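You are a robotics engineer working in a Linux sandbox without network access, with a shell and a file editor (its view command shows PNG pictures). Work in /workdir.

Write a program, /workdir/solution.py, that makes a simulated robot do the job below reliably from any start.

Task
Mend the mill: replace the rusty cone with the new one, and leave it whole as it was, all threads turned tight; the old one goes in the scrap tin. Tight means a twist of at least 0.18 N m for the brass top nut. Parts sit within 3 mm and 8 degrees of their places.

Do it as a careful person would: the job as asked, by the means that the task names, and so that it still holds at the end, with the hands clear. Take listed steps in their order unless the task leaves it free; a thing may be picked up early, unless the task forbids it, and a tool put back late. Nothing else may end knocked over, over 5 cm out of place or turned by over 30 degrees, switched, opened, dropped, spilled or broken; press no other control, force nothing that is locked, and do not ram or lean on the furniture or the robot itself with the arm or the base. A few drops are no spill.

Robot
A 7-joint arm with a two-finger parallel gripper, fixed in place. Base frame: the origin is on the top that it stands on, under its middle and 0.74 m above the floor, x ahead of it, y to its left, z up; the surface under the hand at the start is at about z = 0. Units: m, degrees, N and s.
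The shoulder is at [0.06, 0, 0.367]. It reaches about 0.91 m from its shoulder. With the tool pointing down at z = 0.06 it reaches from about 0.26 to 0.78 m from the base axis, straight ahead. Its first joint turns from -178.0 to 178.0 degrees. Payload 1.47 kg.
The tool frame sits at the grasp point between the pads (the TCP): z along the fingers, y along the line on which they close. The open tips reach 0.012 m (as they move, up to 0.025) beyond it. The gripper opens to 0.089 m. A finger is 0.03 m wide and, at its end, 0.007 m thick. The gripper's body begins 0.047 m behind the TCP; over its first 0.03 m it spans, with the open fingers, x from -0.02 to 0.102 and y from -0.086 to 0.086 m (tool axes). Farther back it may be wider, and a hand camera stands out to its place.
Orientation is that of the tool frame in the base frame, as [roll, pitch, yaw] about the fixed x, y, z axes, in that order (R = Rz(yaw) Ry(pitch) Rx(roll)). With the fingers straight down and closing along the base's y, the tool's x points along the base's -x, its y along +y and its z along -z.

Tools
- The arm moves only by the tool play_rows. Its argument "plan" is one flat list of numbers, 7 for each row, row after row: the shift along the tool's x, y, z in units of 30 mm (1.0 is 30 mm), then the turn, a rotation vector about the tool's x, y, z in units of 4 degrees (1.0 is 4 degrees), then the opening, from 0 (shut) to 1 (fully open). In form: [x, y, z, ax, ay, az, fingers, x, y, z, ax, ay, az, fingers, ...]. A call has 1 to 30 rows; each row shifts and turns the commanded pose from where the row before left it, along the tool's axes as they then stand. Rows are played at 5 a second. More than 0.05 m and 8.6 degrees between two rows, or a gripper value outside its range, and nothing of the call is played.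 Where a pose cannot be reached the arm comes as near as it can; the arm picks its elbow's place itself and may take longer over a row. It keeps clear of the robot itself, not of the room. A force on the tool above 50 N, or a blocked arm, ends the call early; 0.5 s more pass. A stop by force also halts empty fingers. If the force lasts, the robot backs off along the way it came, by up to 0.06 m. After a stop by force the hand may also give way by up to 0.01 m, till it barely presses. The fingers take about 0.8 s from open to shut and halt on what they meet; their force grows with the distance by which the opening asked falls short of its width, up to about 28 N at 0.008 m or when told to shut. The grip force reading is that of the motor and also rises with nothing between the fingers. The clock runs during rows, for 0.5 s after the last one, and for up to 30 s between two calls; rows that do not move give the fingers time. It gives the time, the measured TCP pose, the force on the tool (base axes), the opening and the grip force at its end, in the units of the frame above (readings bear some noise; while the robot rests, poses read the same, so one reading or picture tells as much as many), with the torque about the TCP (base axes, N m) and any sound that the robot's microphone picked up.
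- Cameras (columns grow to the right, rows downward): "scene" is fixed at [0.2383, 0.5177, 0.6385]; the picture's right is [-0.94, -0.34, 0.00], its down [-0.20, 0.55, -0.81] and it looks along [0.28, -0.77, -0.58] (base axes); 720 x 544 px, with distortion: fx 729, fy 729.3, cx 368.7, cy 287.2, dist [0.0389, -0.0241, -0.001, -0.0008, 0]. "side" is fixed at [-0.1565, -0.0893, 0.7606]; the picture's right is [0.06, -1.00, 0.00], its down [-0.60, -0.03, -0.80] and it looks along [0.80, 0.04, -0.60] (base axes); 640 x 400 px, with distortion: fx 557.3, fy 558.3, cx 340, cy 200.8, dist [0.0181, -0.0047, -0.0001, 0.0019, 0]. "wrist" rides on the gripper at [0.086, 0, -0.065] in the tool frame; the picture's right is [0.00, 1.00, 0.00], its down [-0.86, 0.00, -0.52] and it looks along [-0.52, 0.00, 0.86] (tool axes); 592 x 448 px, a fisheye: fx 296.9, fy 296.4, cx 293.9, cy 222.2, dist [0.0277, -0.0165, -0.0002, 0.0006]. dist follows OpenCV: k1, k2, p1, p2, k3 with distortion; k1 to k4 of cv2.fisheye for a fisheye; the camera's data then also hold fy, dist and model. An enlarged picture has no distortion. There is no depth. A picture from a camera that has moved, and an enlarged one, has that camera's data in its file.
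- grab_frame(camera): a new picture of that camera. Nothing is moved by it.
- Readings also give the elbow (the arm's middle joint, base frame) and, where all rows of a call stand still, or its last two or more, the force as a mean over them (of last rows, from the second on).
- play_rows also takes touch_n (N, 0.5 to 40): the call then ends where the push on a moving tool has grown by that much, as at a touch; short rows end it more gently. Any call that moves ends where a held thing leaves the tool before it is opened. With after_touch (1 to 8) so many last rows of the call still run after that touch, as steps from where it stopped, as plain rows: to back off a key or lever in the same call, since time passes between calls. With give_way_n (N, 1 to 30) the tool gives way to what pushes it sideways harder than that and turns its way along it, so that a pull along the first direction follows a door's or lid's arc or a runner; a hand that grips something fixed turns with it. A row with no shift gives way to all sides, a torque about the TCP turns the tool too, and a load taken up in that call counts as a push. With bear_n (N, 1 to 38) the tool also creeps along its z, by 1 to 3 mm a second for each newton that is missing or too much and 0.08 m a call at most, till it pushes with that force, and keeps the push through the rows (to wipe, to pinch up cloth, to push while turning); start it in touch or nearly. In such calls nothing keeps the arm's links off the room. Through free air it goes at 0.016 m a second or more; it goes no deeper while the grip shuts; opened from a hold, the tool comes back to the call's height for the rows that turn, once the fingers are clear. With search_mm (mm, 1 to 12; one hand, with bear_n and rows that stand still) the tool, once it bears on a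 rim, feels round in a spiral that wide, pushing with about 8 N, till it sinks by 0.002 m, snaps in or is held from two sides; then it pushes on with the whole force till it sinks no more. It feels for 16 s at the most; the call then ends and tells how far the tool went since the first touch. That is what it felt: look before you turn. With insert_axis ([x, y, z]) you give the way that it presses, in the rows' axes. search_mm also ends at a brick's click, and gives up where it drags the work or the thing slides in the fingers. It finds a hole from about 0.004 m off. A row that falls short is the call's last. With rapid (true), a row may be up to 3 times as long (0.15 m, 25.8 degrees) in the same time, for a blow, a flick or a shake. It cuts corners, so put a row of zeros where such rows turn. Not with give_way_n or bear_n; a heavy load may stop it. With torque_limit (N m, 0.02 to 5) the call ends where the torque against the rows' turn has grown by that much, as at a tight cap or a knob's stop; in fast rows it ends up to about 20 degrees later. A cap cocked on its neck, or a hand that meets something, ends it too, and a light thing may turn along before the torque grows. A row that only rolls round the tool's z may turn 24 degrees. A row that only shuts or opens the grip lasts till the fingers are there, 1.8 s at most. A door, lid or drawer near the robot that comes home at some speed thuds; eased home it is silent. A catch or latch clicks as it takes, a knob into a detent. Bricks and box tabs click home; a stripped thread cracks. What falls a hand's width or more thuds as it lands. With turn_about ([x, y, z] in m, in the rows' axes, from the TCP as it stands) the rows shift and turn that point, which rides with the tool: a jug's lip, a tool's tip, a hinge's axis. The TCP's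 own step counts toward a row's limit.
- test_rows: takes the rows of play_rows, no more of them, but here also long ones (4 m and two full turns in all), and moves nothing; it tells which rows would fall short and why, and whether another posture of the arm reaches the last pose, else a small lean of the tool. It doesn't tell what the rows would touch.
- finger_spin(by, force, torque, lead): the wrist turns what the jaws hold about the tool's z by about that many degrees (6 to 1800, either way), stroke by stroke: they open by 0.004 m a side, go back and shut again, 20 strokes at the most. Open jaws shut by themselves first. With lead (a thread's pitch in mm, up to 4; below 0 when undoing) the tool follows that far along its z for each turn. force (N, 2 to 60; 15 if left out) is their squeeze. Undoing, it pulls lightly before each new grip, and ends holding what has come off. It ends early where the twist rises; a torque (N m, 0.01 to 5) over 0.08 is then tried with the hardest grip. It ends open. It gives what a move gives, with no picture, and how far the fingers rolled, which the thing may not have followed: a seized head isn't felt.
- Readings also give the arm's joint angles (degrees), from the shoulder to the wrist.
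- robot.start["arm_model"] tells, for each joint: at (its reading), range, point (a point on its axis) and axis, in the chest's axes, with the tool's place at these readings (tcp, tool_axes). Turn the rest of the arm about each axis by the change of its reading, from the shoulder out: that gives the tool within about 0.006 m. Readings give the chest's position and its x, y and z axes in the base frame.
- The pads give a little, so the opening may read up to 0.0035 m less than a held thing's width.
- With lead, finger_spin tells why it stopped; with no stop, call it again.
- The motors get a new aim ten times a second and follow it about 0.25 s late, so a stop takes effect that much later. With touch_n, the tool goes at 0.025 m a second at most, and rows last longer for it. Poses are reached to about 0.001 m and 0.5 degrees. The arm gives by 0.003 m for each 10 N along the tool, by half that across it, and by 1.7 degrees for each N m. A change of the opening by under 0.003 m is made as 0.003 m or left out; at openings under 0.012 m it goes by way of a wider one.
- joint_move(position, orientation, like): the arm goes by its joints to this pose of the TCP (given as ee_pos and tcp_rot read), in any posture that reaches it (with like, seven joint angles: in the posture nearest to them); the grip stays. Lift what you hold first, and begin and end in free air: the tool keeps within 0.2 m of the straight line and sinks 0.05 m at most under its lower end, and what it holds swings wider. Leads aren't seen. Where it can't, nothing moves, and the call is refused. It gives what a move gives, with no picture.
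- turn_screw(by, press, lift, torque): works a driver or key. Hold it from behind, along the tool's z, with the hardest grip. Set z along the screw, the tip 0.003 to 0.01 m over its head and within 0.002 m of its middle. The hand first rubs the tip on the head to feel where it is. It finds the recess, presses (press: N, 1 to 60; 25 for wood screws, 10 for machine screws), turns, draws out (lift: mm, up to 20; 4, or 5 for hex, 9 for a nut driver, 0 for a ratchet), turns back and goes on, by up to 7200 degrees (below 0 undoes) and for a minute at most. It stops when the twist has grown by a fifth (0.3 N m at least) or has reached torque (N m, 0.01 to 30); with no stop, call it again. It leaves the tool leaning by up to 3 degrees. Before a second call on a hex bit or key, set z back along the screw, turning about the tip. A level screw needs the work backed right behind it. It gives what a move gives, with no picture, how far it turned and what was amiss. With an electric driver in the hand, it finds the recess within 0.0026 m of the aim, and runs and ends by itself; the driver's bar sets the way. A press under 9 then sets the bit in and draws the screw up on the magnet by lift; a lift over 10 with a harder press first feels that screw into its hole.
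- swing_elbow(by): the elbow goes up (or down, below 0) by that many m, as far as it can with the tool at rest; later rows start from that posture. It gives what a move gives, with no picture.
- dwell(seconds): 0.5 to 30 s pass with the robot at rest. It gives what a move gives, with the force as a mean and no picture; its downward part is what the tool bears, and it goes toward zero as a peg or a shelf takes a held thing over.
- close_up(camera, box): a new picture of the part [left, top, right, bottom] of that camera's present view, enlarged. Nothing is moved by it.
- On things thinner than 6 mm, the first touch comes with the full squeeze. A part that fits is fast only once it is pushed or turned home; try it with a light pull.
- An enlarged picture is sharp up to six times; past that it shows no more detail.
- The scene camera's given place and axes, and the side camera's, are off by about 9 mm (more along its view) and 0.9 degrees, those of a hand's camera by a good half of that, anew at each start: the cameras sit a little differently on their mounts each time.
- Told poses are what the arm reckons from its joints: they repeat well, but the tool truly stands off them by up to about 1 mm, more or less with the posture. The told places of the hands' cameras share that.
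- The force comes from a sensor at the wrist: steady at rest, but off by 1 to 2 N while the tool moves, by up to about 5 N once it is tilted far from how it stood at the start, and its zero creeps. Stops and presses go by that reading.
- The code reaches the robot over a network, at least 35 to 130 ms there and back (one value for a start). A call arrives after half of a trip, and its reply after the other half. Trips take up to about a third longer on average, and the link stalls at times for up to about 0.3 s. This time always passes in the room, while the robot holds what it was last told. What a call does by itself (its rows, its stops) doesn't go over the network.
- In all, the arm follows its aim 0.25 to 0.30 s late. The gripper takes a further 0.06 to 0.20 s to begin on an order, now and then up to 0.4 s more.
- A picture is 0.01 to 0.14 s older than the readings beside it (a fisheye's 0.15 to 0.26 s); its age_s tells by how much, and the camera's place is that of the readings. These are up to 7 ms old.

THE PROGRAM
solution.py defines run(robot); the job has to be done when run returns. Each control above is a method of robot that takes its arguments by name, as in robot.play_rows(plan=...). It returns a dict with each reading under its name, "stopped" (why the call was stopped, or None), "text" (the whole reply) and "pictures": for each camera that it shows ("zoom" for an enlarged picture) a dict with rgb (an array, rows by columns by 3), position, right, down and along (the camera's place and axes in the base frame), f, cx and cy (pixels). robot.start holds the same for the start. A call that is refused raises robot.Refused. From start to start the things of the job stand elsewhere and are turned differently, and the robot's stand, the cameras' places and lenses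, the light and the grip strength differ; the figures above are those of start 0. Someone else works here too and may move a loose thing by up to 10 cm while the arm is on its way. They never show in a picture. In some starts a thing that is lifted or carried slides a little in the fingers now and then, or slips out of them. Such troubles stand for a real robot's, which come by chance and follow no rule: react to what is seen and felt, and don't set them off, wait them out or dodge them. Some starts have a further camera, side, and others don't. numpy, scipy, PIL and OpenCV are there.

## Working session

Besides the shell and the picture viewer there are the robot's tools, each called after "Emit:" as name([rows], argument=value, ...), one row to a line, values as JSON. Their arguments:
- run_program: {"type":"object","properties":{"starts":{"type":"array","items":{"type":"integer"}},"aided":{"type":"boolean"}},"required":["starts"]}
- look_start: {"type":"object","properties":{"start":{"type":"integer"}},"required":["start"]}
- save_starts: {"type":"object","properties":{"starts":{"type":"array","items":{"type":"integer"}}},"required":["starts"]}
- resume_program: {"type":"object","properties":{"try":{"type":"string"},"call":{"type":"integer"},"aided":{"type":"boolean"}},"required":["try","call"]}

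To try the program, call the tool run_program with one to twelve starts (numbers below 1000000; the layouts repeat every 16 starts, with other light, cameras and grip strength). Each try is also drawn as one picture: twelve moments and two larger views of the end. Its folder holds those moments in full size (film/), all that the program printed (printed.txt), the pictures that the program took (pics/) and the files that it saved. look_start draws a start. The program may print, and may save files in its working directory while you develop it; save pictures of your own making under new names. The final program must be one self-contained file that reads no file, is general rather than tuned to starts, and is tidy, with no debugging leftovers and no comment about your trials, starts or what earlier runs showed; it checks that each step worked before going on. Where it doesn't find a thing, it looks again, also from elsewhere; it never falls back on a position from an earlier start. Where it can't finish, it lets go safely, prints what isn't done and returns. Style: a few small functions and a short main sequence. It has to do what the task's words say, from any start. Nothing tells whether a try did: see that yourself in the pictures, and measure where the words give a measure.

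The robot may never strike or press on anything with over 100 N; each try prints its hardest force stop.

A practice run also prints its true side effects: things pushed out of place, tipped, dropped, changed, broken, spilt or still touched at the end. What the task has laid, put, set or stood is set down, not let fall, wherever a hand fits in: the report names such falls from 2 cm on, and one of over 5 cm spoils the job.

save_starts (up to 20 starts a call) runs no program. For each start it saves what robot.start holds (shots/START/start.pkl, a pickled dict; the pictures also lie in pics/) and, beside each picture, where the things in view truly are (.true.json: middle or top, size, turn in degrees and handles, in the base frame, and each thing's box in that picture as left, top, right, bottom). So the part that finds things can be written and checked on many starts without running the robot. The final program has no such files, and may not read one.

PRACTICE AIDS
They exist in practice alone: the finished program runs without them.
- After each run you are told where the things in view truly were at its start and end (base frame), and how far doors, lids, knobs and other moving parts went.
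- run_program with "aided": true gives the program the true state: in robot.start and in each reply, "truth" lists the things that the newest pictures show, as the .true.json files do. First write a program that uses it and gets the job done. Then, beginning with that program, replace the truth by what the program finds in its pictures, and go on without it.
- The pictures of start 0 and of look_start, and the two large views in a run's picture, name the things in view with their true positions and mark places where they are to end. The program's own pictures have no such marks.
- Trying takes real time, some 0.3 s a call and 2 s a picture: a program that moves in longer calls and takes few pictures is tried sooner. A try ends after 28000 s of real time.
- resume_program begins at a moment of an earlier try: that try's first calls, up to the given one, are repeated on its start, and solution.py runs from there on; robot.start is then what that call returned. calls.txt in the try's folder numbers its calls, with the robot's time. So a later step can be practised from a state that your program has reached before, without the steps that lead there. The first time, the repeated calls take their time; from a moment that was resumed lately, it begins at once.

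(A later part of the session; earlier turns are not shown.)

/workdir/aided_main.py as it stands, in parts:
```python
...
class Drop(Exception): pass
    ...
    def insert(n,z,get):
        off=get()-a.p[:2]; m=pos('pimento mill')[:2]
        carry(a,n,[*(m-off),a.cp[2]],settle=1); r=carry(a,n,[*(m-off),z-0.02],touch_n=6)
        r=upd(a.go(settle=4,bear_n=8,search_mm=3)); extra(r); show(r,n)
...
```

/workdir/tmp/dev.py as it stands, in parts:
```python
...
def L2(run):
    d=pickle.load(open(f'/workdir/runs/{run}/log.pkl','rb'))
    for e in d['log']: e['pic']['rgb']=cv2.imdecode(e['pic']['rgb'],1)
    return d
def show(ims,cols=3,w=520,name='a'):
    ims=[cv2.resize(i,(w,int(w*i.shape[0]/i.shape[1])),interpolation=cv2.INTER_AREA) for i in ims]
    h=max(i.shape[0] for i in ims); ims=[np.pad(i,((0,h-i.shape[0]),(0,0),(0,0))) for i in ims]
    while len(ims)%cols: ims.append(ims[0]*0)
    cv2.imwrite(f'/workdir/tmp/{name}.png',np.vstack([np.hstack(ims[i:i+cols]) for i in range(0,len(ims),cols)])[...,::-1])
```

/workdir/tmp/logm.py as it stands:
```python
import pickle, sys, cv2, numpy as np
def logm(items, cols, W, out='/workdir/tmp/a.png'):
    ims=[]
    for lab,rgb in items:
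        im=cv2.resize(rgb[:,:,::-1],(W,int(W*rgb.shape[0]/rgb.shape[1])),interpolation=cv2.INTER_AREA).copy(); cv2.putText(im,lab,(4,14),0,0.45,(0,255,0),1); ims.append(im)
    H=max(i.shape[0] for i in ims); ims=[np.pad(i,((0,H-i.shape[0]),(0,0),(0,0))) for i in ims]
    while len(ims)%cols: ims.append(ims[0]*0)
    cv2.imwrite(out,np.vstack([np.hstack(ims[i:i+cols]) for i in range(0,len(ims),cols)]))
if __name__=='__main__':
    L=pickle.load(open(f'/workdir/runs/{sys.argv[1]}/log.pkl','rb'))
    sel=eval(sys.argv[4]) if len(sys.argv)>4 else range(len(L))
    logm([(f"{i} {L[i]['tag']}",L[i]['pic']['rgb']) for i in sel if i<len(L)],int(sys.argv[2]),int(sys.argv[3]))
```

```bash
cd /workdir && cat src/h_job.py; cat build.py tmp/foot.py tmp/drop.py tmp/p1.py
```

```text
# ---------------------------------------------------------------- the job

PITCH = 1.25  # of the nut's thread, in mm
TIGHT = 0.27  # N m
ATTEMPTS = 10


def get_ready(bench):
    """Find the things, learn the camera and map the table."""
    if not bench.frames:
        p = bench.arm.pose.p
        way = heading(p)
        bench.arm.call("joint_move", position=at(0.5 * unit(at(p, 0)), max(p[2], 0.38)).tolist(),
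                       orientation=[180, 0, wrap(way + 240)], like=[way, -10, 0, 120, 0, 70, 120])
    while bench.missing():
        survey(bench, bench.missing()[0])
        if not bench.headings:
            calibrate(bench)
    if bench.room is None:
        map_table(bench)


def find_on_shaft(bench, part):
    part.pose = see_on_shaft(bench, part, view_shaft(bench, 150, 60))
    if not part.pose:
        bench.stack.remove(part)
        raise Trouble(f"the {part.name} is not on the shaft")


def unscrew(bench):
    arm, nut = bench.arm, bench.nut
    point, hand, rise = reach_for(bench, nut).point, arm.aim, 0
    for _ in range(8):
        arm.call("finger_spin", by=-900, force=30, lead=-PITCH)
        rise = min(rise - arm.reply["fingers rolled"] / 360 * PITCH * MM, SHAFT_TIP - 0.002 - nut.pose.p[2])
        if arm.gripping:
            arm.opening = 0
            nut.pose = Pose(nut.pose.p + (arm.pose.p[2] - hand.p[2]) * Z, nut.pose.R)
            return take_hold(bench, nut, point)
        arm.move(Pose(hand.p + rise * Z, down(yaw_of(arm.pose))))
    raise Trouble("the top nut does not come off")


def take(bench, part):
    """Have the part in the hand, from the shaft or from where it is."""
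    if part in bench.stack:
        find_on_shaft(bench, part)
    unscrew(bench) if part in bench.stack and part is bench.nut else pick_up(bench, part)


def put_aside(bench, part):
    take(bench, part)
    set_down(bench, free_places(bench))


def strip(bench, count):
    """Take parts off the shaft till so many are left."""
    while len(bench.stack) > count:
        put_aside(bench, bench.stack[-1])


def gather(bench):
    """Take up the parts that have fallen on the mill or astray into the tin; what is in the way on the shaft comes off first."""
    for part in bench.nut, bench.crank, bench.new, bench.old:
        while part in bench.loose() and on_mill(part) and bench.stack and not plan_grasp(bench, part):
            strip(bench, len(bench.stack) - 1)
            survey(bench, part)
        if part in bench.loose() and (on_mill(part) or in_tin(bench, part) and part is not bench.old):
            put_aside(bench, part)


def scrap(bench, part):
    """Put the part in the tin."""
    take(bench, part)
    see_tin(bench)
    set_down(bench, [at(bench.tin.pose.p, TIN_FLOOR)], erect=False)
    check_tin(bench)


def see_tin(bench):
    locate(bench, bench.tin, lambda: overhead(bench.tin.pose.p, 110))


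def in_tin(bench, part):
    return part in bench.loose() and within(bench.tin, part.middle, 0.042)


def check_tin(bench):
    see_tin(bench)
    locate(bench, bench.old, lambda: overhead(bench.old.middle, 110))
    if not in_tin(bench, bench.old):
        raise Trouble("the rusty cone is not in the tin")


def over_shaft(bench, part, height):
    """The tool's pose that holds the part upright over the shaft, a crank turned as it was."""
    goal = Pose(at(bench.mill.pose.p, height), seat_of(bench, part).R)
    if part is not bench.crank:
        goal = Pose(goal.p, turn(Z, heading(goal.p) + 150 - yaw_of(chain(goal, inverse(bench.in_hand)))) @ goal.R)
    return chain(goal, inverse(bench.in_hand))


def fetch(bench, part):
    """Have the part in the hand so that it can go on the shaft; one that lies is stood up first."""
    for _ in range(4):
        pick_up(bench, part)
        hand = over_shaft(bench, part, SHAFT_TIP)
        if tilt(part.pose) < 15 and tilt(hand) > (165 if part is bench.new else 178) and not bench.pinch[0] and twist(hand.p, yaw_of(hand)) < 140:
            return
        set_down(bench, free_places(bench))
    raise Trouble(f"the {part.name} could not be stood up")


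def lower_on_shaft(bench, part, height):
    """Lower the held part over the shaft till it rests; gives whether it got below the height."""
    arm = bench.arm
    see_mill(bench, yaw_of(over_shaft(bench, part, SHAFT_TIP)))
    arm.travel(over_shaft(bench, part, SHAFT_TIP + 0.025))
    if not see_held(bench):
        return False
    arm.move(over_shaft(bench, part, SHAFT_TIP + 0.005), within=MM)
    for _ in range(3):
        arm.shift((height - 0.008 - chain(arm.pose, bench.in_hand).p[2]) * Z, touch_n=6)
        if chain(arm.pose, bench.in_hand).p[2] < height:
            return True
        arm.play([], rest=5, bear_n=8, search_mm=3)
        see_held(bench)
    return False


def put_on(bench, part):
    """Put the part on the shaft, and see that it sits there. The nut stays between the fingers."""
    if part in bench.stack:
        return
    fetch(bench, part)
    if not lower_on_shaft(bench, part, SHAFT_TIP - MM if part is bench.nut else part.seat + 4 * MM):
        raise Trouble(f"the {part.name} did not go on the shaft")
    bench.stack.append(part)
    if part is not bench.nut:
        let_go(bench, bench.arm.reply["grip_width"] + SLACK)
        check_seat(bench, part)


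def tighten(bench):
    arm, nut = bench.arm, bench.nut
    if bench.held is not nut:
        find_on_shaft(bench, nut)
        reach_for(bench, nut)
    bench.held = None
    for _ in range(4):
        if stopped := arm.call("finger_spin", by=900, force=30, lead=PITCH, torque=TIGHT):
            break
    let_go(bench, 0.026 + SLACK)
    check_seat(bench, nut)
    if "torque asked for" not in stopped:
        raise Trouble("the top nut did not get tight")


def check_seat(bench, part):
    """A part that isn't down on its seat, or not turned as it was, is taken off again."""
    find_on_shaft(bench, part)
    off = chain(inverse(seat_of(bench, part)), part.pose)
    if off.p[2] > 3 * MM or part is bench.crank and abs(heading(off.R[:, 0])) > 7:
        strip(bench, bench.stack.index(part))
        raise Trouble(f"the {part.name} did not sit in its place")


def mend(bench):
    get_ready(bench)
    gather(bench)
    if not in_tin(bench, bench.old) or bench.old.fell and plan_grasp(bench, bench.old):
        strip(bench, int(bench.old in bench.stack))
        scrap(bench, bench.old)
    for part in bench.new, bench.crank, bench.nut:
        put_on(bench, part)
    tighten(bench)
    check_seat(bench, bench.crank)
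    check_tin(bench)


def back_off(bench):
    """After a trouble: go up, and put down a part that is still in the fingers."""
    arm = bench.arm
    arm.call("dwell", seconds=2)
    if bench.held and not arm.gripping:
        bench.held.pose, bench.held.fell, bench.held = None, True, None
    arm.move(pulled_in(Pose(at(arm.aim.p, max(arm.aim.p[2], TRAVEL)), arm.aim.R)))
    if bench.held:
        set_down(bench, free_places(bench))
    arm.grip(WIDEST)


def lay_down(bench):
    """The last resort for a held part: lower it right here till it touches, and let go."""
    if bench.held:
        bench.held.pose = None
        bench.arm.play([Pose(at(bench.arm.aim.p, 0.01), bench.arm.aim.R)], touch_n=3)
        let_go(bench, bench.arm.reply["grip_width"] + SLACK)
        back_off(bench)


def works(step, bench):
    try:
        step(bench)
    except (Trouble, bench.arm.robot.Refused) as trouble:
        print("Trouble:", trouble)
        return False
    return True


def run(robot):
    bench = Bench(robot)
    for _ in range(ATTEMPTS):
        if works(mend, bench):
            return
        any(works(step, bench) for step in (back_off, back_off, lay_down))
    print("Not done: the mill is not confirmed whole and tight. On its shaft:", [part.name for part in bench.stack],
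          "The rusty cone is", "in" if in_tin(bench, bench.old) else "not in", "the tin.")
import glob,sys
s=''.join(open(f).read() for f in sorted(glob.glob('/workdir/src/[a-z]_*.py')))
for f in sys.argv[1:]: s+=open(f).read()
open('/workdir/solution.py','w').write(s); compile(s,'s','exec'); print(len(s.splitlines()),'lines')


# ================================================================ DEV HARNESS (not part of the final program)
import resource, pickle, time, traceback
np.set_printoptions(precision=1, suppress=True, linewidth=200)
_F = open('trace.txt', 'w'); _LOG = []; _TRUTH = {}; _N = [0, 0.0]
_NAMES = {'mill': 'pimento mill', 'crank': 'mill crank', 'top nut': 'brass top nut'}
def _t(*a): print(*a, file=_F, flush=True)
def _true(name):
    t = _TRUTH.get(_NAMES.get(name, name))
    return t and f"true {np.array(t['centre'])*1000} y{t['yaw']} t{t['tilt']}"
def _d(thing, pose):
    if pose is None: return 'None'
    return f"{placed(thing.shape.middle, pose)*1000} y{heading(pose.R[:,0]):.1f} t{tilt(pose):.1f}"
class _Robot:
    def __init__(s, robot): s._r = robot; s.start = robot.start; s.Refused = robot.Refused; s.last = robot.start
    def __getattr__(s, name):
        def f(**kw):
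            _N[0] += 1
            try: r = getattr(s._r, name)(**kw)
            except s.Refused as e:
                _t(_N[0], name, 'REFUSED', e); raise
            for t in r.get('truth', []):
                if 'centre' in t: _TRUTH[t['name']] = t
            if 'ee_pos' in r:
                s.last = r; R = Rotation.from_euler('xyz', r['tcp_rot'], degrees=True).as_matrix()
                _t(_N[0], f"{r['clock']:.0f}s", name[:6], *[f'{k}={v}' for k, v in kw.items() if k not in ('plan', 'position', 'orientation', 'like')], np.array(r['ee_pos'])*1000,
                   f"y{heading(R[:,1])-90:.0f} l{-np.degrees(np.arcsin(R[2,0])):.0f}", 'F', np.array(r['contact_force']), 'w%.1f' % (r['grip_width']*1000), 'j', np.array(r['joint angles']).round().astype(int), r.get('fingers rolled', ''), (r['stopped'] or '').replace('; the commanded pose is now the measured one', ''))
            else:
                R = Rotation.from_euler('xyz', s.last['tcp_rot'], degrees=True).as_matrix()
                pic = dict(list(r['pictures'].values())[0]); pic['rgb'] = cv2.imencode('.jpg', pic['rgb'], [1, 97])[1]
                _LOG.append(dict(tag=str(_N[0]), pic=pic, p=np.array(s.last['ee_pos']), R=R, truth=r.get('truth', [])))
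                _t(_N[0], 'pic', len(_LOG) - 1, name)
            return r
        return f
def _wrap(name, show):
    g = globals()[name]
    def f(*a, **k):
        r = g(*a, **k); _t('   ', name, show(r, *a, **k)); return r
    globals()[name] = f
def _step(name):
    g = globals()[name]
    def f(b, *a, **k):
        _t('==', name, *[x.name for x in a if isinstance(x, Thing)], f'cpu{time.process_time():.0f} mb{resource.getrusage(0).ru_maxrss//1024}'); _STATES[_N[0]] = _state(b); return g(b, *a, **k)
    globals()[name] = f
_STATES = {}
def _state(b):
    return dict(mount=b.arm.mount.copy(), poses={t.name: t.pose and tuple(t.pose) for t in b.things}, stack=[t.name for t in b.stack], held=b.held and b.held.name,
                in_hand=b.in_hand and tuple(b.in_hand), pinch=b.pinch, headings=b.headings, opening=b.arm.opening)
def _err(th, pose):
    t = _TRUTH.get(_NAMES.get(th.name, th.name))
    if not t or pose is None: return ''
    return f"err {(placed(th.shape.middle, pose) - t['centre'])*1000} y{t['yaw']:.0f} t{t['tilt']}"
_LK = [0]
_lk = likeness
def likeness(*a):
    _LK[0] = _lk(*a); return _LK[0]
_wrap('recognised', lambda r, th, pose, vs, *a: f"{th.name} {r} like {_lk(th.shape, pose, vs):.2f} tint {(np.median([tints(v, placed((th.mark[:3] + th.mark[3] * fan(16)) * MM, pose)[None]) for v in vs], axis=(0,1,2))*100).round().astype(int)} {_d(th, pose)} {_err(th, pose)}")
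_wrap('see_on_shaft', lambda r, b, th, vs, **k: f"{th.name} like {_LK[0]:.2f} dz{r and round((r.p[2]-th.seat)*1000,1)} {_d(th, r)} {_err(th, r)}")
_wrap('see_held', lambda r, b: f"{b.held.name} {r} like {_LK[0]:.2f} {b.in_hand.p*1000} lean {lean_in(b.in_hand):.1f} {_err(b.held, chain(b.arm.pose, b.in_hand))}")
_wrap('plan_grasp', lambda r, b, th: f"{th.name} t{tilt(th.pose):.0f} " + (r and f"y{yaw_of(r[0]):.0f} l{-np.degrees(np.arcsin(r[0].R[2,0])):.0f} pt{r[1]*1000} w{r[2]*1000:.0f} at{placed(placed(r[1], th.pose), inverse(r[0]))*1000}" or 'None'))
_wrap('calibrate', lambda r, b: f"{b.arm.mount*1000} crank {b.headings[1]:.1f}")
for _n in 'put_aside scrap put_on tighten back_off set_down fetch rummage survey gather check_tin'.split(): _step(_n)
_run = run
def run(robot):
    _B = []
    init = Bench.__init__
    def keep(s, r):
        init(s, r); _B.append(s)
        if 'RESUME' in globals(): RESUME(s)
    Bench.__init__ = keep
    Trouble.__init__ = lambda s, m: (_t('!! TROUBLE', m), Exception.__init__(s, m))[1]
    t0 = time.process_time()
    try: _run(_Robot(robot))
    except Exception: _t(traceback.format_exc()); print(traceback.format_exc()[-600:])
    finally:
        _t('cpu', time.process_time() - t0)
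        pickle.dump(dict(log=_LOG, states=_STATES, room=_B[0].room, mount=_B[0].arm.mount), open('log.pkl', 'wb'))

# ---- emulated drops
_D = dict(left=None, n=0, rng=None)
_th = take_hold
def take_hold(bench, part, point):
    if _D['rng'] is None: _D['rng'] = np.random.default_rng(int(abs(bench.arm.robot.start['ee_pos'][1]) * 1e4) + SEED)
    g = _D['rng']
    _D['left'] = None
    if _D['n'] < MAXD and g.random() < PD.get(part.name, 0) and not _D.get('skip'):
        _D['left'] = int(g.choice(ROWS)); _D['n'] += 1
    _D['skip'] = False
    return _th(bench, part, point)
_call = Arm.call
def _dropping(s, control, **a):
    if control == 'play_rows' and _D['left'] is not None and s.opening == 0:
        rows = np.reshape(a['plan'], (-1, 7))
        if len(rows) > _D['left']:
            rows = np.vstack([rows[:_D['left']], [[0]*6 + [0.6]] * 2, [[0]*7] * 2]); _D['left'] = None; _D['skip'] = True
            s.reply = s.robot.play_rows(plan=rows.ravel().tolist()); s.aim = s.pose
            _t('!! EMULATED DROP')
            raise Trouble("the part slipped out of the fingers")
        _D['left'] -= len(rows)
    return _call(s, control, **a)
Arm.call = _dropping
SEED, MAXD, PD, ROWS, ATTEMPTS = 2, 2, {"top nut": .45, "crank": .5, "rusty cone": .3, "new cone": .7}, [4, 5, 7, 9, 11, 13, 16], 6
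```

```bash
cd /workdir && ls runs; ls runs/019_start33; cat tmp/k.sh; grep -n -B12 -A6 "did not get where" runs/019_start33/trace.txt | cut -c1-220 | head -150
```

```text
002_start0
003_start0
004_start0
005_start0
006_start0
007_start4
008_start4
009_start4
010_start0
010_start1
010_start2
010_start3
011_start4
012_start3
012_start4
013_start0
013_start1
013_start2
013_start3
014_start1
014_start11
014_start15
014_start5
014_start6
014_start7
015_start1
015_start11
015_start15
015_start6
016_start0
016_start10
016_start12
016_start14
016_start3
016_start4
016_start8
016_start9
017_start16
017_start17
017_start18
017_start19
017_start20
017_start21
017_start22
017_start23
017_start24
017_start25
017_start26
017_start27
018_start28
018_start29
018_start30
018_start31
018_start32
018_start33
019_start28
019_start29
019_start31
019_start32
019_start33
019_start35
calls.txt
film
film.png
log.pkl
pics
printed.txt
solution.py
trace.txt
#!/bin/bash
# key lines of a trace: k.sh run pattern [from] [to]
grep -nE "$2" /workdir/runs/$1/trace.txt | sed -E 's/ +/ /g; s/recognised/R/; s/\[ /[/g' | cut -c1-${5:-150} | sed -n "${3:-1},${4:-40}p"
268-189 pic 59 close_up
269-    see_held new cone True like 0.59 [-28.2   0.4  36.8] lean 68.6 err [1.9 0.7 0.4] y106 t69
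270-190 740s play_r [ -15.3 -462.6  249.3] y16 l-60 F [-0.7 -0.1 -1.2] w17.9 j [-15  22 -65 134 -58  50 131]  
271-191 742s play_r [ -16.3 -462.8   73.8] y16 l-60 F [-0.8 -0.3 -1.1] w17.9 j [-31  54 -48 127 -50  30 146]  
272-192 744s play_r touch_n=3 [ -16.1 -463.5   43.9] y16 l-60 F [-1.1 -0.4  0. ] w17.9 j [-32  59 -46 125 -49  28 148]  stopped in row 2: the force on the tool changed by as much as was asked; the commanded pose now lies
273-193 746s play_r [ -16.1 -463.5   43.8] y16 l-60 F [-0.8 -0.1  0. ] w33.3 j [-32  59 -46 125 -49  28 148]  
274-194 747s play_r [  26.2 -451.3   69. ] y16 l-60 F [-0.7 -0.3 -0.2] w33.3 j [-27  53 -45 127 -46  34 146]  
275-== survey new cone cpu70 mb380
276-195 754s play_r [  26.3 -451.4  291.5] y-223 l0 F [-0.9  0.  -0.1] w33.3 j [-33  -2 -61 124  -2  57 -49]  
277-196 760s play_r [  26.4 -451.5  353.2] y-44 l-0 F [-0.4 -0.3 -0.2] w33.3 j [  37 -103  -42  109  -88  140 -176]  
278-197 761s play_r [  26.5 -451.5  353.2] y-44 l-0 F [-0.5 -0.2 -0.3] w33.3 j [  37 -103  -42  109  -88  140 -176]  
279-198 762s play_r [  26.5 -451.5  353.2] y-44 l-0 F [-0.4 -0.2 -0.2] w33.3 j [  37 -103  -42  109  -88  140 -176]  
280:!! TROUBLE the arm did not get where it was sent
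281-== back_off cpu70 mb380
282-199 765s dwell seconds=2 [  26.5 -451.5  353.2] y-44 l-0 F [-0.4 -0.4 -0.3] w33.3 j [  37 -103  -42  109  -88  140 -176]  
283-200 766s play_r [  26.5 -451.5  353.2] y-44 l-0 F [-0.3 -0.2 -0.2] w33.3 j [  37 -103  -42  109  -88  140 -176]  
284-201 768s play_r [  26.3 -451.3  354.1] y-44 l-0 F [-0.3 -0.1 -0.1] w88.3 j [  37 -103  -42  109  -88  140 -176]  
285-== survey new cone cpu70 mb380
286-202 768s play_r [  26.3 -451.2  354.1] y-44 l-0 F [-0.2  0.  -0.1] w88.3 j [  37 -103  -42  109  -88  140 -176]  
287-203 769s play_r [  26.3 -451.3  354.1] y-44 l-0 F [-0.3 -0.2  0. ] w88.3 j [  37 -103  -42  109  -88  140 -176]  
288-204 770s play_r [  26.3 -451.2  354.1] y-44 l-0 F [-0.5 -0.2  0. ] w88.3 j [  37 -103  -42  109  -88  140 -176]  
289:!! TROUBLE the arm did not get where it was sent
290-== back_off cpu70 mb380
291-205 773s dwell seconds=2 [  26.3 -451.2  354.1] y-44 l-0 F [-0.3  0.   0. ] w88.3 j [  37 -103  -42  109  -88  140 -176]  
292-206 774s play_r [  26.3 -451.2  354.1] y-44 l-0 F [-0.4 -0.1  0. ] w88.3 j [  37 -103  -42  109  -88  140 -176]  
293-207 775s play_r [  26.3 -451.2  354.1] y-44 l-0 F [-0.2 -0.1  0.1] w88.3 j [  37 -103  -42  109  -88  140 -176]  
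294-== survey new cone cpu70 mb380
295-208 776s play_r [  26.3 -451.2  354.1] y-44 l-0 F [-0.4 -0.1  0. ] w88.3 j [  37 -103  -42  109  -88  140 -176]  
296-209 777s play_r [  26.3 -451.2  354.1] y-44 l-0 F [-0.3 -0.1  0.2] w88.3 j [  37 -103  -42  109  -88  140 -176]  
297-210 778s play_r [  26.3 -451.2  354.1] y-44 l-0 F [-0.3 -0.2  0.1] w88.3 j [  37 -103  -42  109  -88  140 -176]  
298:!! TROUBLE the arm did not get where it was sent
299-== back_off cpu70 mb380
300-211 780s dwell seconds=2 [  26.3 -451.2  354.1] y-44 l-0 F [-0.4  0.1  0.2] w88.3 j [  37 -103  -42  109  -88  140 -176]  
301-212 781s play_r [  26.3 -451.2  354.1] y-44 l-0 F [-0.3 -0.1  0.1] w88.3 j [  37 -103  -42  109  -88  140 -176]  
302-213 782s play_r [  26.3 -451.2  354.1] y-44 l-0 F [-0.3  0.   0.1] w88.3 j [  37 -103  -42  109  -88  140 -176]  
303-== survey new cone cpu70 mb380
304-214 783s play_r [  26.3 -451.2  354.1] y-44 l-0 F [-0.2 -0.1  0.1] w88.3 j [  37 -103  -42  109  -88  140 -176]  
305-215 784s play_r [  26.3 -451.2  354.1] y-44 l-0 F [-0.3 -0.1  0.3] w88.3 j [  37 -103  -42  109  -88  140 -176]  
306-216 785s play_r [  26.3 -451.2  354.1] y-44 l-0 F [-0.2 -0.1  0.2] w88.3 j [  37 -103  -42  109  -88  140 -176]  
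307:!! TROUBLE the arm did not get where it was sent
308-== back_off cpu70 mb380
309-217 787s dwell seconds=2 [  26.3 -451.2  354.1] y-44 l-0 F [-0.1 -0.1  0.2] w88.3 j [  37 -103  -42  109  -88  140 -176]  
310-218 788s play_r [  26.3 -451.2  354.1] y-44 l-0 F [-0.3 -0.2  0. ] w88.3 j [  37 -103  -42  109  -88  140 -176]  
311-219 790s play_r [  26.3 -451.2  354.1] y-44 l-0 F [-0.3 -0.3  0.2] w88.3 j [  37 -103  -42  109  -88  140 -176]  
312-cpu 69.29108169400001
```

```bash
cd /workdir; cat tmp/dev.py; cat tmp/ed.py
```

```text
import sys, pickle, glob, time, re, os
sys.path.insert(0,'/workdir/tmp')
from logm import logm
exec(compile(''.join(open(f).read() for f in sorted(glob.glob('/workdir/src/[a-z]_*.py'))),'src','exec'))
np.set_printoptions(precision=2, suppress=True, linewidth=160)
def L(run): return pickle.load(open(f'/workdir/runs/{run}/log.pkl','rb'))
def V(e,mount): return View(e['pic'],Pose(e['p'],e['R']),mount)
def tr(e,n):
    for t in e['truth']:
        if t['name']==n and 'centre' in t: return t
def overlay(view, items, k=2):
    im=cv2.resize(view.picture['rgb'],None,fx=k,fy=k,interpolation=cv2.INTER_CUBIC)
    im=(255*(im/255.)**0.75).astype(np.uint8)
    for sh,pose in items:
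        p,_=sh.edges(pose,view.eye)
        for u,v in (view.pixels(p)+0.5)*k-0.5:
            if abs(u)<1e4 and abs(v)<1e4: cv2.circle(im,(int(u*8),int(v*8)),10,(0,255,0),-1,cv2.LINE_AA,3)
    return im
RUNS=['010_start0','010_start1','010_start2','010_start3']
def L2(run):
    d=pickle.load(open(f'/workdir/runs/{run}/log.pkl','rb'))
    for e in d['log']: e['pic']['rgb']=cv2.imdecode(e['pic']['rgb'],1)
    return d
def show(ims,cols=3,w=520,name='a'):
    ims=[cv2.resize(i,(w,int(w*i.shape[0]/i.shape[1])),interpolation=cv2.INTER_AREA) for i in ims]
    h=max(i.shape[0] for i in ims); ims=[np.pad(i,((0,h-i.shape[0]),(0,0),(0,0))) for i in ims]
    while len(ims)%cols: ims.append(ims[0]*0)
    cv2.imwrite(f'/workdir/tmp/{name}.png',np.vstack([np.hstack(ims[i:i+cols]) for i in range(0,len(ims),cols)])[...,::-1])
def sub(p,a,b):
    p='/workdir/src/'+p; s=open(p).read(); assert s.count(a)==1,(p,a,s.count(a)); open(p,'w').write(s.replace(a,b))
def between(p,a,b,new):
    p='/workdir/src/'+p; s=open(p).read(); i=s.index(a); j=s.index(b,i+1) if b else len(s); open(p,'w').write(s[:i]+new+s[j:])
```

```bash
cd /workdir && cat runs/019_start31/printed.txt; tmp/k.sh 019_start31 '==|!!|see_held|plan_grasp|left the' 1 80 170
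```

```text
Trouble: the part slipped out of the fingers
Trouble: the part slipped out of the fingers
Trouble: the part slipped out of the fingers
Trouble: the new cone is nowhere to be seen
Trouble: the arm was stopped: stopped in row 2: the force on the tool passed its limit at 53 N (the readings are from after the stop); the commanded pose is now the measured one
Trouble: the arm did not get where it was sent
Not done: the mill is not confirmed whole and tight. On its shaft: [] The rusty cone is in the tin.
3:== survey mill cpu0 mb106
23:== survey scrap tin cpu17 mb267
35:== survey new cone cpu19 mb267
42:== gather cpu21 mb267
43:== put_aside top nut cpu21 mb267
52: plan_grasp top nut t0 y-225 l-0 pt[0. 0. 7.] w26 at[0. 0. 20.]
63:== set_down cpu22 mb267
65:!! EMULATED DROP
66:!! TROUBLE the part slipped out of the fingers
67:== back_off cpu22 mb267
71:== survey top nut cpu22 mb267
72:== rummage top nut cpu22 mb267
85:== gather cpu23 mb267
86:== put_aside top nut cpu23 mb267
95: plan_grasp top nut t0 y-225 l-0 pt[0. 0. 7.] w26 at[0. 0. 20.]
103:== set_down cpu23 mb267
106: see_held top nut True like 0.68 [0.1 0. 27.8] lean -0.4 err [-1. 0. -0.3] y-65 t0
115:== put_aside crank cpu23 mb267
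124: plan_grasp crank t6 y86 l-0 pt[0. 0. 6.5] w24 at[0. 0. 20.]
130:== set_down cpu28 mb267
132:!! EMULATED DROP
133:!! TROUBLE the part slipped out of the fingers
134:== back_off cpu28 mb267
138:== survey crank cpu28 mb267
150:== gather cpu46 mb289
151:== scrap rusty cone cpu46 mb289
160: plan_grasp rusty cone t0 y-240 l-0 pt[0. 0. 40.] w18 at[0. 0. 12.]
169:== set_down cpu46 mb289
172: see_held rusty cone True like 0.60 [-1.4 -0.2 49.4] lean 1.2 err [-1.6 -0.5 1.9] y146 t0
181:== check_tin cpu47 mb289
188:== put_on new cone cpu47 mb289
189:== fetch new cone cpu47 mb289
190: plan_grasp new cone t0 y-210 l-7 pt[0. 0. 40.] w18 at[0. -0. 12.]
194: plan_grasp new cone t0 y38 l-7 pt[0. 0. 40.] w18 at[0. -0. 12.]
199: plan_grasp new cone t0 y-210 l-7 pt[0. 0. 40.] w18 at[0. 0. 12.]
211: see_held new cone True like 0.54 [-5.5 -0.1 48.7] lean 8.1 err [0. -2. 3.1] y-113 t1
214:153 655s play_r touch_n=6 [350.3 -439.8 186.6] y-261 l-8 F [0.2 0.3 1.6] w0.0 j [-48 18 -8 122 -2 34 28] stopped in row 2: the held thing left the tool
215:!! TROUBLE the part slipped out of the fingers
216:== back_off cpu49 mb289
220:== survey new cone cpu49 mb289
221:== rummage new cone cpu49 mb289
410:!! TROUBLE the new cone is nowhere to be seen
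411:== back_off cpu121 mb336
415:== survey new cone cpu121 mb336
426:!! TROUBLE the arm was stopped: stopped in row 2: the force on the tool passed its limit at 53 N (the readings are from after the stop); the commanded pose is now the
427:== back_off cpu127 mb336
432:== survey new cone cpu127 mb336
464:!! TROUBLE the arm did not get where it was sent
465:== back_off cpu137 mb336
```

```bash
cd /workdir && cat runs/019_start32/printed.txt; tmp/k.sh 019_start32 '==|!!|see_held|left the' 1 80 170
```

```text
Trouble: the part slipped out of the fingers
Trouble: the part slipped out of the fingers
Trouble: the fingers met something on their way to the rusty cone
Trouble: the fingers met something on their way to the rusty cone
Trouble: the fingers met something on their way to the rusty cone
Trouble: the fingers met something on their way to the rusty cone
Not done: the mill is not confirmed whole and tight. On its shaft: [] The rusty cone is not in the tin.
3:== survey mill cpu0 mb107
24:== survey scrap tin cpu17 mb268
37:== survey new cone cpu19 mb268
43:== gather cpu21 mb268
44:== put_aside top nut cpu21 mb268
63:== set_down cpu22 mb268
65:!! EMULATED DROP
66:!! TROUBLE the part slipped out of the fingers
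67:== back_off cpu22 mb268
71:== survey top nut cpu22 mb268
72:== rummage top nut cpu22 mb268
110:== gather cpu61 mb283
111:== put_aside crank cpu61 mb283
126:== set_down cpu67 mb283
130: see_held crank True like 0.58 [0.3 -0.1 27.1] lean 5.2 err [-1.9 0.3 1.1] y-108 t7
139:== scrap rusty cone cpu69 mb283
155:!! EMULATED DROP
156:!! TROUBLE the part slipped out of the fingers
157:== back_off cpu70 mb283
161:== survey rusty cone cpu70 mb283
162:== rummage rusty cone cpu70 mb283
191:== gather cpu90 mb301
192:== scrap rusty cone cpu90 mb301
206:!! TROUBLE the fingers met something on their way to the rusty cone
207:== back_off cpu91 mb301
211:== survey rusty cone cpu91 mb301
223:== gather cpu98 mb301
224:== scrap rusty cone cpu98 mb301
238:!! TROUBLE the fingers met something on their way to the rusty cone
239:== back_off cpu99 mb301
243:== survey rusty cone cpu99 mb301
255:== gather cpu106 mb301
256:== scrap rusty cone cpu106 mb301
270:!! TROUBLE the fingers met something on their way to the rusty cone
271:== back_off cpu107 mb301
275:== survey rusty cone cpu107 mb301
287:== gather cpu115 mb301
288:== scrap rusty cone cpu115 mb301
302:!! TROUBLE the fingers met something on their way to the rusty cone
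303:== back_off cpu116 mb301
```

```bash
cd /workdir && sed -n '205,246p' runs/019_start31/trace.txt | sed -E 's/ +/ /g' | cut -c1-190; echo ...; sed -n '412,470p' runs/019_start31/trace.txt | sed -E 's/ +/ /g' | grep -v ' pic ' | cut -c1-190
```

```text
146 647s play_r [ 281.2 -450.7 249.8] y-261 l0 F [ 0. -0.1 -1.1] w17.5 j [-55 11 -10 116 2 52 16] 
147 pic 45 close_up
 recognised mill True like 0.86 tint [1 4] [ 350.5 -439.7 80.5] y86.3 t0.0 err [-0.5 -0.7 -0.5] y-94 t0
148 649s play_r [ 349.9 -438.2 249.7] y-261 l-7 F [ 0.3 0. -1. ] w17.5 j [-48 11 -8 118 -2 44 27] 
149 650s play_r [ 349.9 -438. 237.1] y-261 l-7 F [ 0.3 0.3 -1. ] w17.5 j [-48 12 -8 119 -2 42 27] 
150 pic 46 close_up
 see_held new cone True like 0.54 [-5.5 -0.1 48.7] lean 8.1 err [ 0. -2. 3.1] y-113 t1
151 652s play_r [ 349.6 -437.9 214.7] y-261 l-8 F [ 0.2 0.1 -0.7] w17.5 j [-48 14 -8 121 -3 38 28] 
152 653s play_r [ 350.2 -438.5 214.9] y-261 l-8 F [ 0.4 0.2 -0.7] w17.5 j [-48 14 -8 121 -3 37 28] 
153 655s play_r touch_n=6 [ 350.3 -439.8 186.6] y-261 l-8 F [0.2 0.3 1.6] w0.0 j [-48 18 -8 122 -2 34 28] stopped in row 2: the held thing left the tool
!! TROUBLE the part slipped out of the fingers
== back_off cpu49 mb289
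154 658s dwell seconds=2 [ 350.1 -439.6 186.5] y-261 l-8 F [0.3 0.1 0.4] w0.0 j [-48 18 -8 122 -2 33 28] 
155 659s play_r [ 349.4 -439.5 250. ] y-261 l-8 F [ 0.2 -0.1 0.1] w0.0 j [-47 11 -9 119 -3 43 28] 
156 661s play_r [ 349.4 -439.6 249.7] y-261 l-8 F [0.4 0.1 0.4] w88.7 j [-47 11 -9 119 -3 43 28] 
== survey new cone cpu49 mb289
== rummage new cone cpu49 mb289
157 662s play_r [ 349.9 -439.3 249.7] y-261 l0 F [0.4 0.1 0. ] w88.7 j [-49 15 -8 111 3 54 23] 
158 pic 47 close_up
 recognised mill True like 0.74 tint [2 6] [ 350.8 -440. 80.5] y86.1 t0.0 err [-0.2 -1. -0.5] y-94 t0
159 664s play_r [ 350.5 -440.1 250. ] y-261 l0 F [0.6 0.3 0.2] w88.7 j [-49 16 -8 111 3 54 23] 
160 pic 48 close_up
161 669s play_r [ 350.3 -440.2 250.1] y-141 l-0 F [0.4 0.2 0.2] w88.7 j [-60 15 4 111 -1 54 -94] 
162 pic 49 close_up
163 675s play_r [ 350.3 -439.6 249.7] y13 l0 F [0.3 0.2 0.2] w88.7 j [-38 16 -20 111 7 54 105] 
164 677s play_r [ 350. -440.3 249.6] y-1 l0 F [0.3 0.3 0.3] w88.7 j [-36 16 -22 111 8 54 119] 
165 pic 50 close_up
 see_on_shaft new cone like 0.43 dzNone None 
 recognised new cone False like 0.18 tint [3 6] [ 345.5 -419.1 122. ] y-154.6 t65.4 err [-5.5 19.9 10. ] y-119 t0
 recognised new cone False like 0.13 tint [2 5] [ 331.5 -434.4 115.9] y92.9 t82.8 err [-19.5 4.6 3.9] y-119 t0
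 recognised new cone False like 0.18 tint [3 6] [ 376.3 -463.7 124.7] y11.6 t122.2 err [ 25.3 -24.7 12.7] y-119 t0
 recognised new cone False like 0.16 tint [2 6] [ 364.2 -428.9 122.1] y-36.1 t48.5 err [13.2 10.1 10.1] y-119 t0
166 691s play_r [ 348.5 -439.2 360.4] y9 l0 F [0.3 0.1 0.3] w88.7 j [-36 10 -22 100 4 71 112] 
167 pic 51 grab_frame
168 695s play_r [ 348.7 -439.5 359.6] y-231 l-0 F [0.2 0.1 0.2] w88.7 j [-43 10 -15 100 3 70 -7] 
169 pic 52 grab_frame
170 700s play_r [ 348.3 -439.4 359.7] y-111 l0 F [0.4 0.3 0. ] w88.7 j [ -50 10 -8 100 2 70 -126] 
171 pic 53 grab_frame
172 714s play_r [ 234.3 -492.6 273. ] y38 l0 F [0.4 0.2 0.2] w88.7 j [-45 14 -28 110 8 57 65] 
173 716s play_r [ 199.9 -503. 248.1] y-22 l0 F [0.3 0.4 0.2] w88.7 j [-44 17 -34 112 12 54 119] 
174 717s play_r [ 200.9 -503.9 250.2] y-22 l0 F [0.4 0.1 0.2] w88.7 j [-44 17 -34 111 12 54 119] 
175 pic 54 close_up
...
314 1102s dwell seconds=2 [418.1 36.8 249.9] y-120 l0 F [ 0.2 0.3 -0.3] w88.7 j [ 2 -15 4 146 1 49 -55] 
315 1103s play_r [418.1 36.8 249.8] y-120 l0 F [ 0.1 0.2 -0.3] w88.7 j [ 2 -15 4 146 1 49 -55] 
316 1104s play_r [418.1 36.8 249.8] y-120 l0 F [ 0.2 0.2 -0.3] w88.7 j [ 2 -15 4 146 1 49 -55] 
== survey new cone cpu121 mb336
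317 1110s play_r [418.5 37.3 360.5] y65 l-0 F [-0.1 0.2 -0.6] w88.7 j [-26 -25 27 133 12 70 110] 
319 1115s play_r [419. 36.7 360.3] y-175 l0 F [ 0.2 0.4 -0.2] w88.7 j [ -4 -22 9 133 3 69 -2] 
321 1120s play_r [418.9 36.7 360.2] y-55 l-0 F [ 0. 0.2 -0.2] w88.7 j [ 14 -22 -7 133 -3 70 -117] 
323 1132s play_r [389. 158.1 251.4] y-213 l0 F [ 0.3 0. -0.2] w88.7 j [ -1 -15 26 145 9 50 51] 
325 1137s play_r [394.6 147.3 249.4] y-107 l-2 F [ 12. -22.7 -3.7] w88.7 j [ 12 -13 9 144 8 50 -56] 
326 1138s play_r [395.2 147.4 250. ] y-108 l-3 F [ 0. -0.1 -1.2] w88.7 j [ 12 -14 9 145 9 50 -57] stopped in row 2: the force on the tool passed its limit at 53 N (the readings are from afte
!! TROUBLE the arm was stopped: stopped in row 2: the force on the tool passed its limit at 53 N (the readings are from after the stop); the commanded pose is now the measured one
== back_off cpu127 mb336
327 1140s dwell seconds=2 [395.7 146.4 249.9] y-107 l-2 F [ 0. -0.4 -0.6] w88.7 j [ 12 -14 10 145 7 49 -56] 
328 1141s play_r [395.7 146.4 249.9] y-107 l-2 F [ 0. -0.2 -0.5] w88.7 j [ 12 -14 10 145 7 49 -56] 
329 1142s play_r [395.5 147.6 250.1] y-108 l-3 F [-0.1 0.1 -0.3] w88.7 j [ 12 -13 9 144 8 50 -56] 
330 1143s play_r [395.1 147.7 250.1] y-108 l-3 F [-0.1 -0.2 -0.3] w88.7 j [ 12 -14 9 144 8 50 -56] 
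== survey new cone cpu127 mb336
331 1150s play_r [394.7 147.8 360.5] y80 l-0 F [ 0.2 -0.2 -0.5] w88.7 j [-13 -26 32 132 14 70 111] 
333 1155s play_r [395.1 147.6 360.6] y-159 l-0 F [ 0.1 -0.1 -0.3] w88.7 j [ 8 -22 14 132 5 69 -2] 
335 1160s play_r [394.7 147.8 360.3] y-40 l-0 F [ 0.2 0.2 -0.4] w88.7 j [ 28 -21 -3 132 -1 69 -116] 
337 1172s play_r [400.9 124.7 250.3] y-218 l-0 F [ 0. 0.1 -0.3] w88.7 j [ 1 -15 19 145 6 49 53] 
339 1177s play_r [400.6 124.9 249.8] y-108 l0 F [ 0. 0. -0.3] w88.7 j [ 15 -14 5 146 2 49 -53] 
 recognised new cone False like 0.27 tint [-52 30] [181.8 40.6 12.1] y-69.6 t96.7 err [-169.2 479.6 -99.9] y-119 t0
341 1182s play_r [412.4 78.6 250.5] y-224 l0 F [-0.1 0.1 -0.5] w88.7 j [ -5 -16 18 146 6 49 52] 
343 1186s play_r [412.7 78.8 250.3] y-114 l-0 F [ 0. 0. -0.5] w88.7 j [ 9 -15 4 146 1 49 -54] 
 recognised new cone False like 0.30 tint [-46 29] [189. 50.8 15.5] y-83.5 t105.2 err [-162. 489.8 -96.5] y-119 t0
345 1192s play_r [419.7 20.8 250.1] y-232 l0 F [ 0. 0.2 -0.3] w88.7 j [ -9 -15 12 146 4 49 52] 
347 1196s play_r [419.5 20.5 250.4] y-122 l0 F [ 0.1 0.1 -0.3] w88.7 j [ 5 -15 -1 146 -1 49 -54] 
 recognised new cone False like 0.27 tint [26 29] [130.4 4.4 12.1] y-93.7 t97.0 err [-220.6 443.4 -99.9] y-119 t0
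349 1202s play_r [419.4 24.6 250.5] y-232 l-0 F [ 0.1 0.3 -0.3] w88.7 j [ -8 -15 12 146 4 49 52] 
351 1206s play_r [419.4 24.9 250.9] y-122 l0 F [-0.1 0.3 -0.3] w88.7 j [ 6 -15 -2 146 -1 49 -54] 
 recognised new cone False like 0.21 tint [23 33] [206.5 6.9 26. ] y180.0 t180.0 err [-144.5 445.9 -86. ] y-119 t0
353 1211s play_r [391.1 151.9 250.4] y-214 l-0 F [ 0. 0.2 -0.1] w88.7 j [ 3 -15 21 145 7 49 53] 
355 1216s play_r [394.5 145.2 249. ] y-106 l-2 F [ 7.3 -14.2 -2.1] w88.7 j [ 17 -14 6 145 5 49 -55] 
356 1217s play_r [394.6 145.2 249.1] y-106 l-2 F [ 13. -28.8 -3.9] w88.7 j [ 17 -14 6 145 4 49 -54] 
357 1218s play_r [394.7 145.2 249. ] y-106 l-2 F [ 20.1 -41.4 -4.9] w88.7 j [ 17 -14 6 145 5 49 -55] 
!! TROUBLE the arm did not get where it was sent
== back_off cpu137 mb336
358 1220s dwell seconds=2 [394.5 145.3 248.9] y-106 l-2 F [ 20.3 -41.2 -5. ] w88.7 j [ 17 -14 6 145 5 49 -55] 
359 1221s play_r [394.3 145.1 249.2] y-106 l-2 F [ 20.5 -41.1 -5.4] w88.7 j [ 17 -14 6 145 5 49 -54] 
360 1222s play_r [394.3 145.1 249.2] y-106 l-2 F [ 20.3 -41.2 -5.4] w88.7 j [ 17 -14 6 145 5 49 -54] 
cpu 136.491835728
```

```bash
cd /workdir && sed -n '72,110p;190,208p' runs/019_start32/trace.txt | sed -E 's/ +/ /g' | cut -c1-190
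```

```text
== rummage top nut cpu22 mb268
53 314s play_r [550.4 -8.6 249.7] y-211 l-0 F [0.3 0.6 0.5] w88.9 j [-35 11 36 119 -8 52 36] 
54 315s play_r [550.2 -8.8 249.6] y-211 l-0 F [0.2 0.4 0.7] w88.9 j [-35 11 36 119 -8 52 36] 
55 pic 18 close_up
 recognised mill True like 0.70 tint [9 8] [550.4 -9.1 80.5] y82.8 t0.0 err [-0.6 -1.1 -0.5] y-97 t0
56 316s play_r [550.2 -8.8 249.6] y-211 l-0 F [0.2 0.6 0.6] w88.9 j [-35 11 36 119 -8 52 36] 
57 pic 19 close_up
58 321s play_r [550.1 -8.6 249.7] y-91 l0 F [-0.1 0.4 0.5] w88.9 j [-48 13 49 119 -13 52 -81] 
59 pic 20 close_up
60 328s play_r [550.2 -8.4 250. ] y64 l-0 F [-0.1 0.5 0.4] w88.9 j [-25 10 25 120 -6 52 120] 
61 329s play_r [550.3 -8.8 249.8] y49 l-0 F [0. 0.3 0.3] w88.9 j [-24 10 24 119 -5 52 134] 
62 pic 21 close_up
 see_on_shaft top nut like 0.29 dzNone None 
63 331s play_r [555.4 -16.3 360.2] y58 l-0 F [-0.2 0.8 0.3] w88.9 j [-24 4 23 107 -2 69 121] 
64 pic 22 grab_frame
65 336s play_r [554.9 -16.4 359.9] y-181 l-0 F [-0.1 0.3 0.6] w88.9 j [-26 4 25 107 -2 69 1] 
66 pic 23 grab_frame
67 341s play_r [555.3 -16.7 360.3] y-61 l0 F [0.1 0.2 0.5] w88.9 j [ -27 4 26 107 -2 69 -119] 
68 pic 24 grab_frame
69 360s play_r [ 552.3 -206.9 361.1] y-267 l-0 F [-0.1 0.4 0.6] w88.9 j [-25 11 3 98 0 71 64] 
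70 363s play_r [ 541.2 -261.6 360.7] y35 l0 F [-0.2 0.4 0.6] w88.9 j [-24 14 -5 94 1 72 116] 
71 pic 25 grab_frame
72 367s play_r [ 541. -261.9 360.4] y-206 l-0 F [-0.2 0.5 0.6] w88.9 j [-36 14 8 94 -2 72 -2] 
73 pic 26 grab_frame
74 372s play_r [ 540.5 -261.7 360.4] y-86 l0 F [0. 0.5 0.1] w88.9 j [ -48 15 22 94 -6 72 -119] 
75 pic 27 grab_frame
76 391s play_r [455. 204.2 359.5] y84 l0 F [-0.2 0.2 0.2] w88.9 j [-14 -8 40 118 5 68 118] 
77 pic 28 grab_frame
78 396s play_r [455.1 204.6 359.4] y-156 l-0 F [0.2 1. 0.3] w88.9 j [ -4 -7 30 118 4 68 0] 
79 pic 29 grab_frame
80 401s play_r [455.6 204.9 359.4] y-36 l-0 F [-0.2 0.4 0. ] w88.9 j [ 4 -6 23 118 2 68 -119] 
81 pic 30 grab_frame
82 420s play_r [420.2 -5.5 249. ] y-236 l-0 F [0.2 0.6 0.2] w88.9 j [-32 -17 31 146 11 50 46] 
83 420s play_r [420.2 -5.5 249. ] y-236 l-0 F [0.4 0.6 0. ] w88.9 j [-32 -17 31 146 11 49 46] 
84 pic 31 close_up
85 425s play_r [420.6 -5.2 249.5] y-126 l-0 F [-0.1 0.2 0.4] w88.9 j [-17 -16 16 146 6 49 -60] 
86 pic 32 close_up
 recognised top nut True like 0.68 tint [27 80] [271.6 12. 10.6] y-180.0 t180.0 err [-396.4 166. 737.6] y80 t90
== gather cpu61 mb283
 recognised rusty cone True like 0.72 tint [49 38] [ 469.9 -210.8 12.3] y179.3 t96.4 err [-0.1 -0.8 0.3] y147 t97
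== gather cpu90 mb301
== scrap rusty cone cpu90 mb301
 plan_grasp rusty cone t96 y56 l-14 pt[ 0. 0. 40.] w18 at[10. 0. 22.]
142 568s play_r [ 469.9 -211. 250. ] y56 l-0 F [0.1 0.4 0.4] w33.4 j [-15 4 -13 126 1 50 96] 
143 pic 50 close_up
 recognised rusty cone True like 0.76 tint [46 38] [ 469.5 -210.7 12.3] y179.2 t96.4 err [-0.5 -0.7 0.3] y147 t97
 plan_grasp rusty cone t96 y56 l-14 pt[ 0. 0. 40.] w18 at[10. 0. 22.]
144 570s play_r [ 493. -176.8 250.2] y56 l-14 F [-0.1 0. 0.1] w33.4 j [ -7 8 -10 121 -15 56 116] 
145 572s play_r [ 492.7 -177.8 78.5] y56 l-14 F [0. 0.1 0.3] w33.4 j [ -7 29 -11 125 -16 32 121] 
146 pic 51 close_up
 recognised rusty cone True like 0.66 tint [53 39] [ 469.2 -211.4 12.3] y179.3 t96.4 err [-0.8 -1.4 0.3] y147 t97
 plan_grasp rusty cone t96 y56 l-14 pt[ 0. 0. 40.] w18 at[10. 0. 22.]
147 574s play_r [ 492.7 -177.9 78.8] y56 l-14 F [-0.1 0.2 0.4] w33.4 j [ -7 29 -11 125 -16 32 121] 
148 576s play_r touch_n=6 [ 487.8 -186.8 39.4] y56 l-14 F [-0.3 0.4 0.9] w33.8 j [-10 35 -10 124 -18 27 122] stopped in row 2: the force on the tool changed by as much as was asked; the comm
149 578s play_r [ 491.9 -176.4 78.5] y56 l-14 F [0. 0.1 0.3] w33.4 j [ -8 29 -10 125 -17 32 122] 
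!! TROUBLE the fingers met something on their way to the rusty cone
== back_off cpu91 mb301
150 580s dwell seconds=2 [ 491.8 -176.6 78.3] y56 l-14 F [0.1 0.1 0.3] w33.4 j [ -8 29 -10 125 -17 32 122] 
```

```bash
cd /workdir && cat > tmp/v.py <<'E'
import sys; sys.path.insert(0,'/workdir/tmp')
from dev import *
d=L2(sys.argv[1]); show([d['log'][int(k)]['pic']['rgb'] for k in sys.argv[2:]],cols=min(3,len(sys.argv)-2),w=450)
E
python3 tmp/v.py 019_start32 31 32 50 51 53 54; ls runs/019_start32/film
```

```text
00_0s.png
01_22s.png
02_40s.png
03_73s.png
04_96s.png
05_176s.png
06_297s.png
07_360s.png
08_444s.png
09_533s.png
10_643s.png
11_739s.png
```

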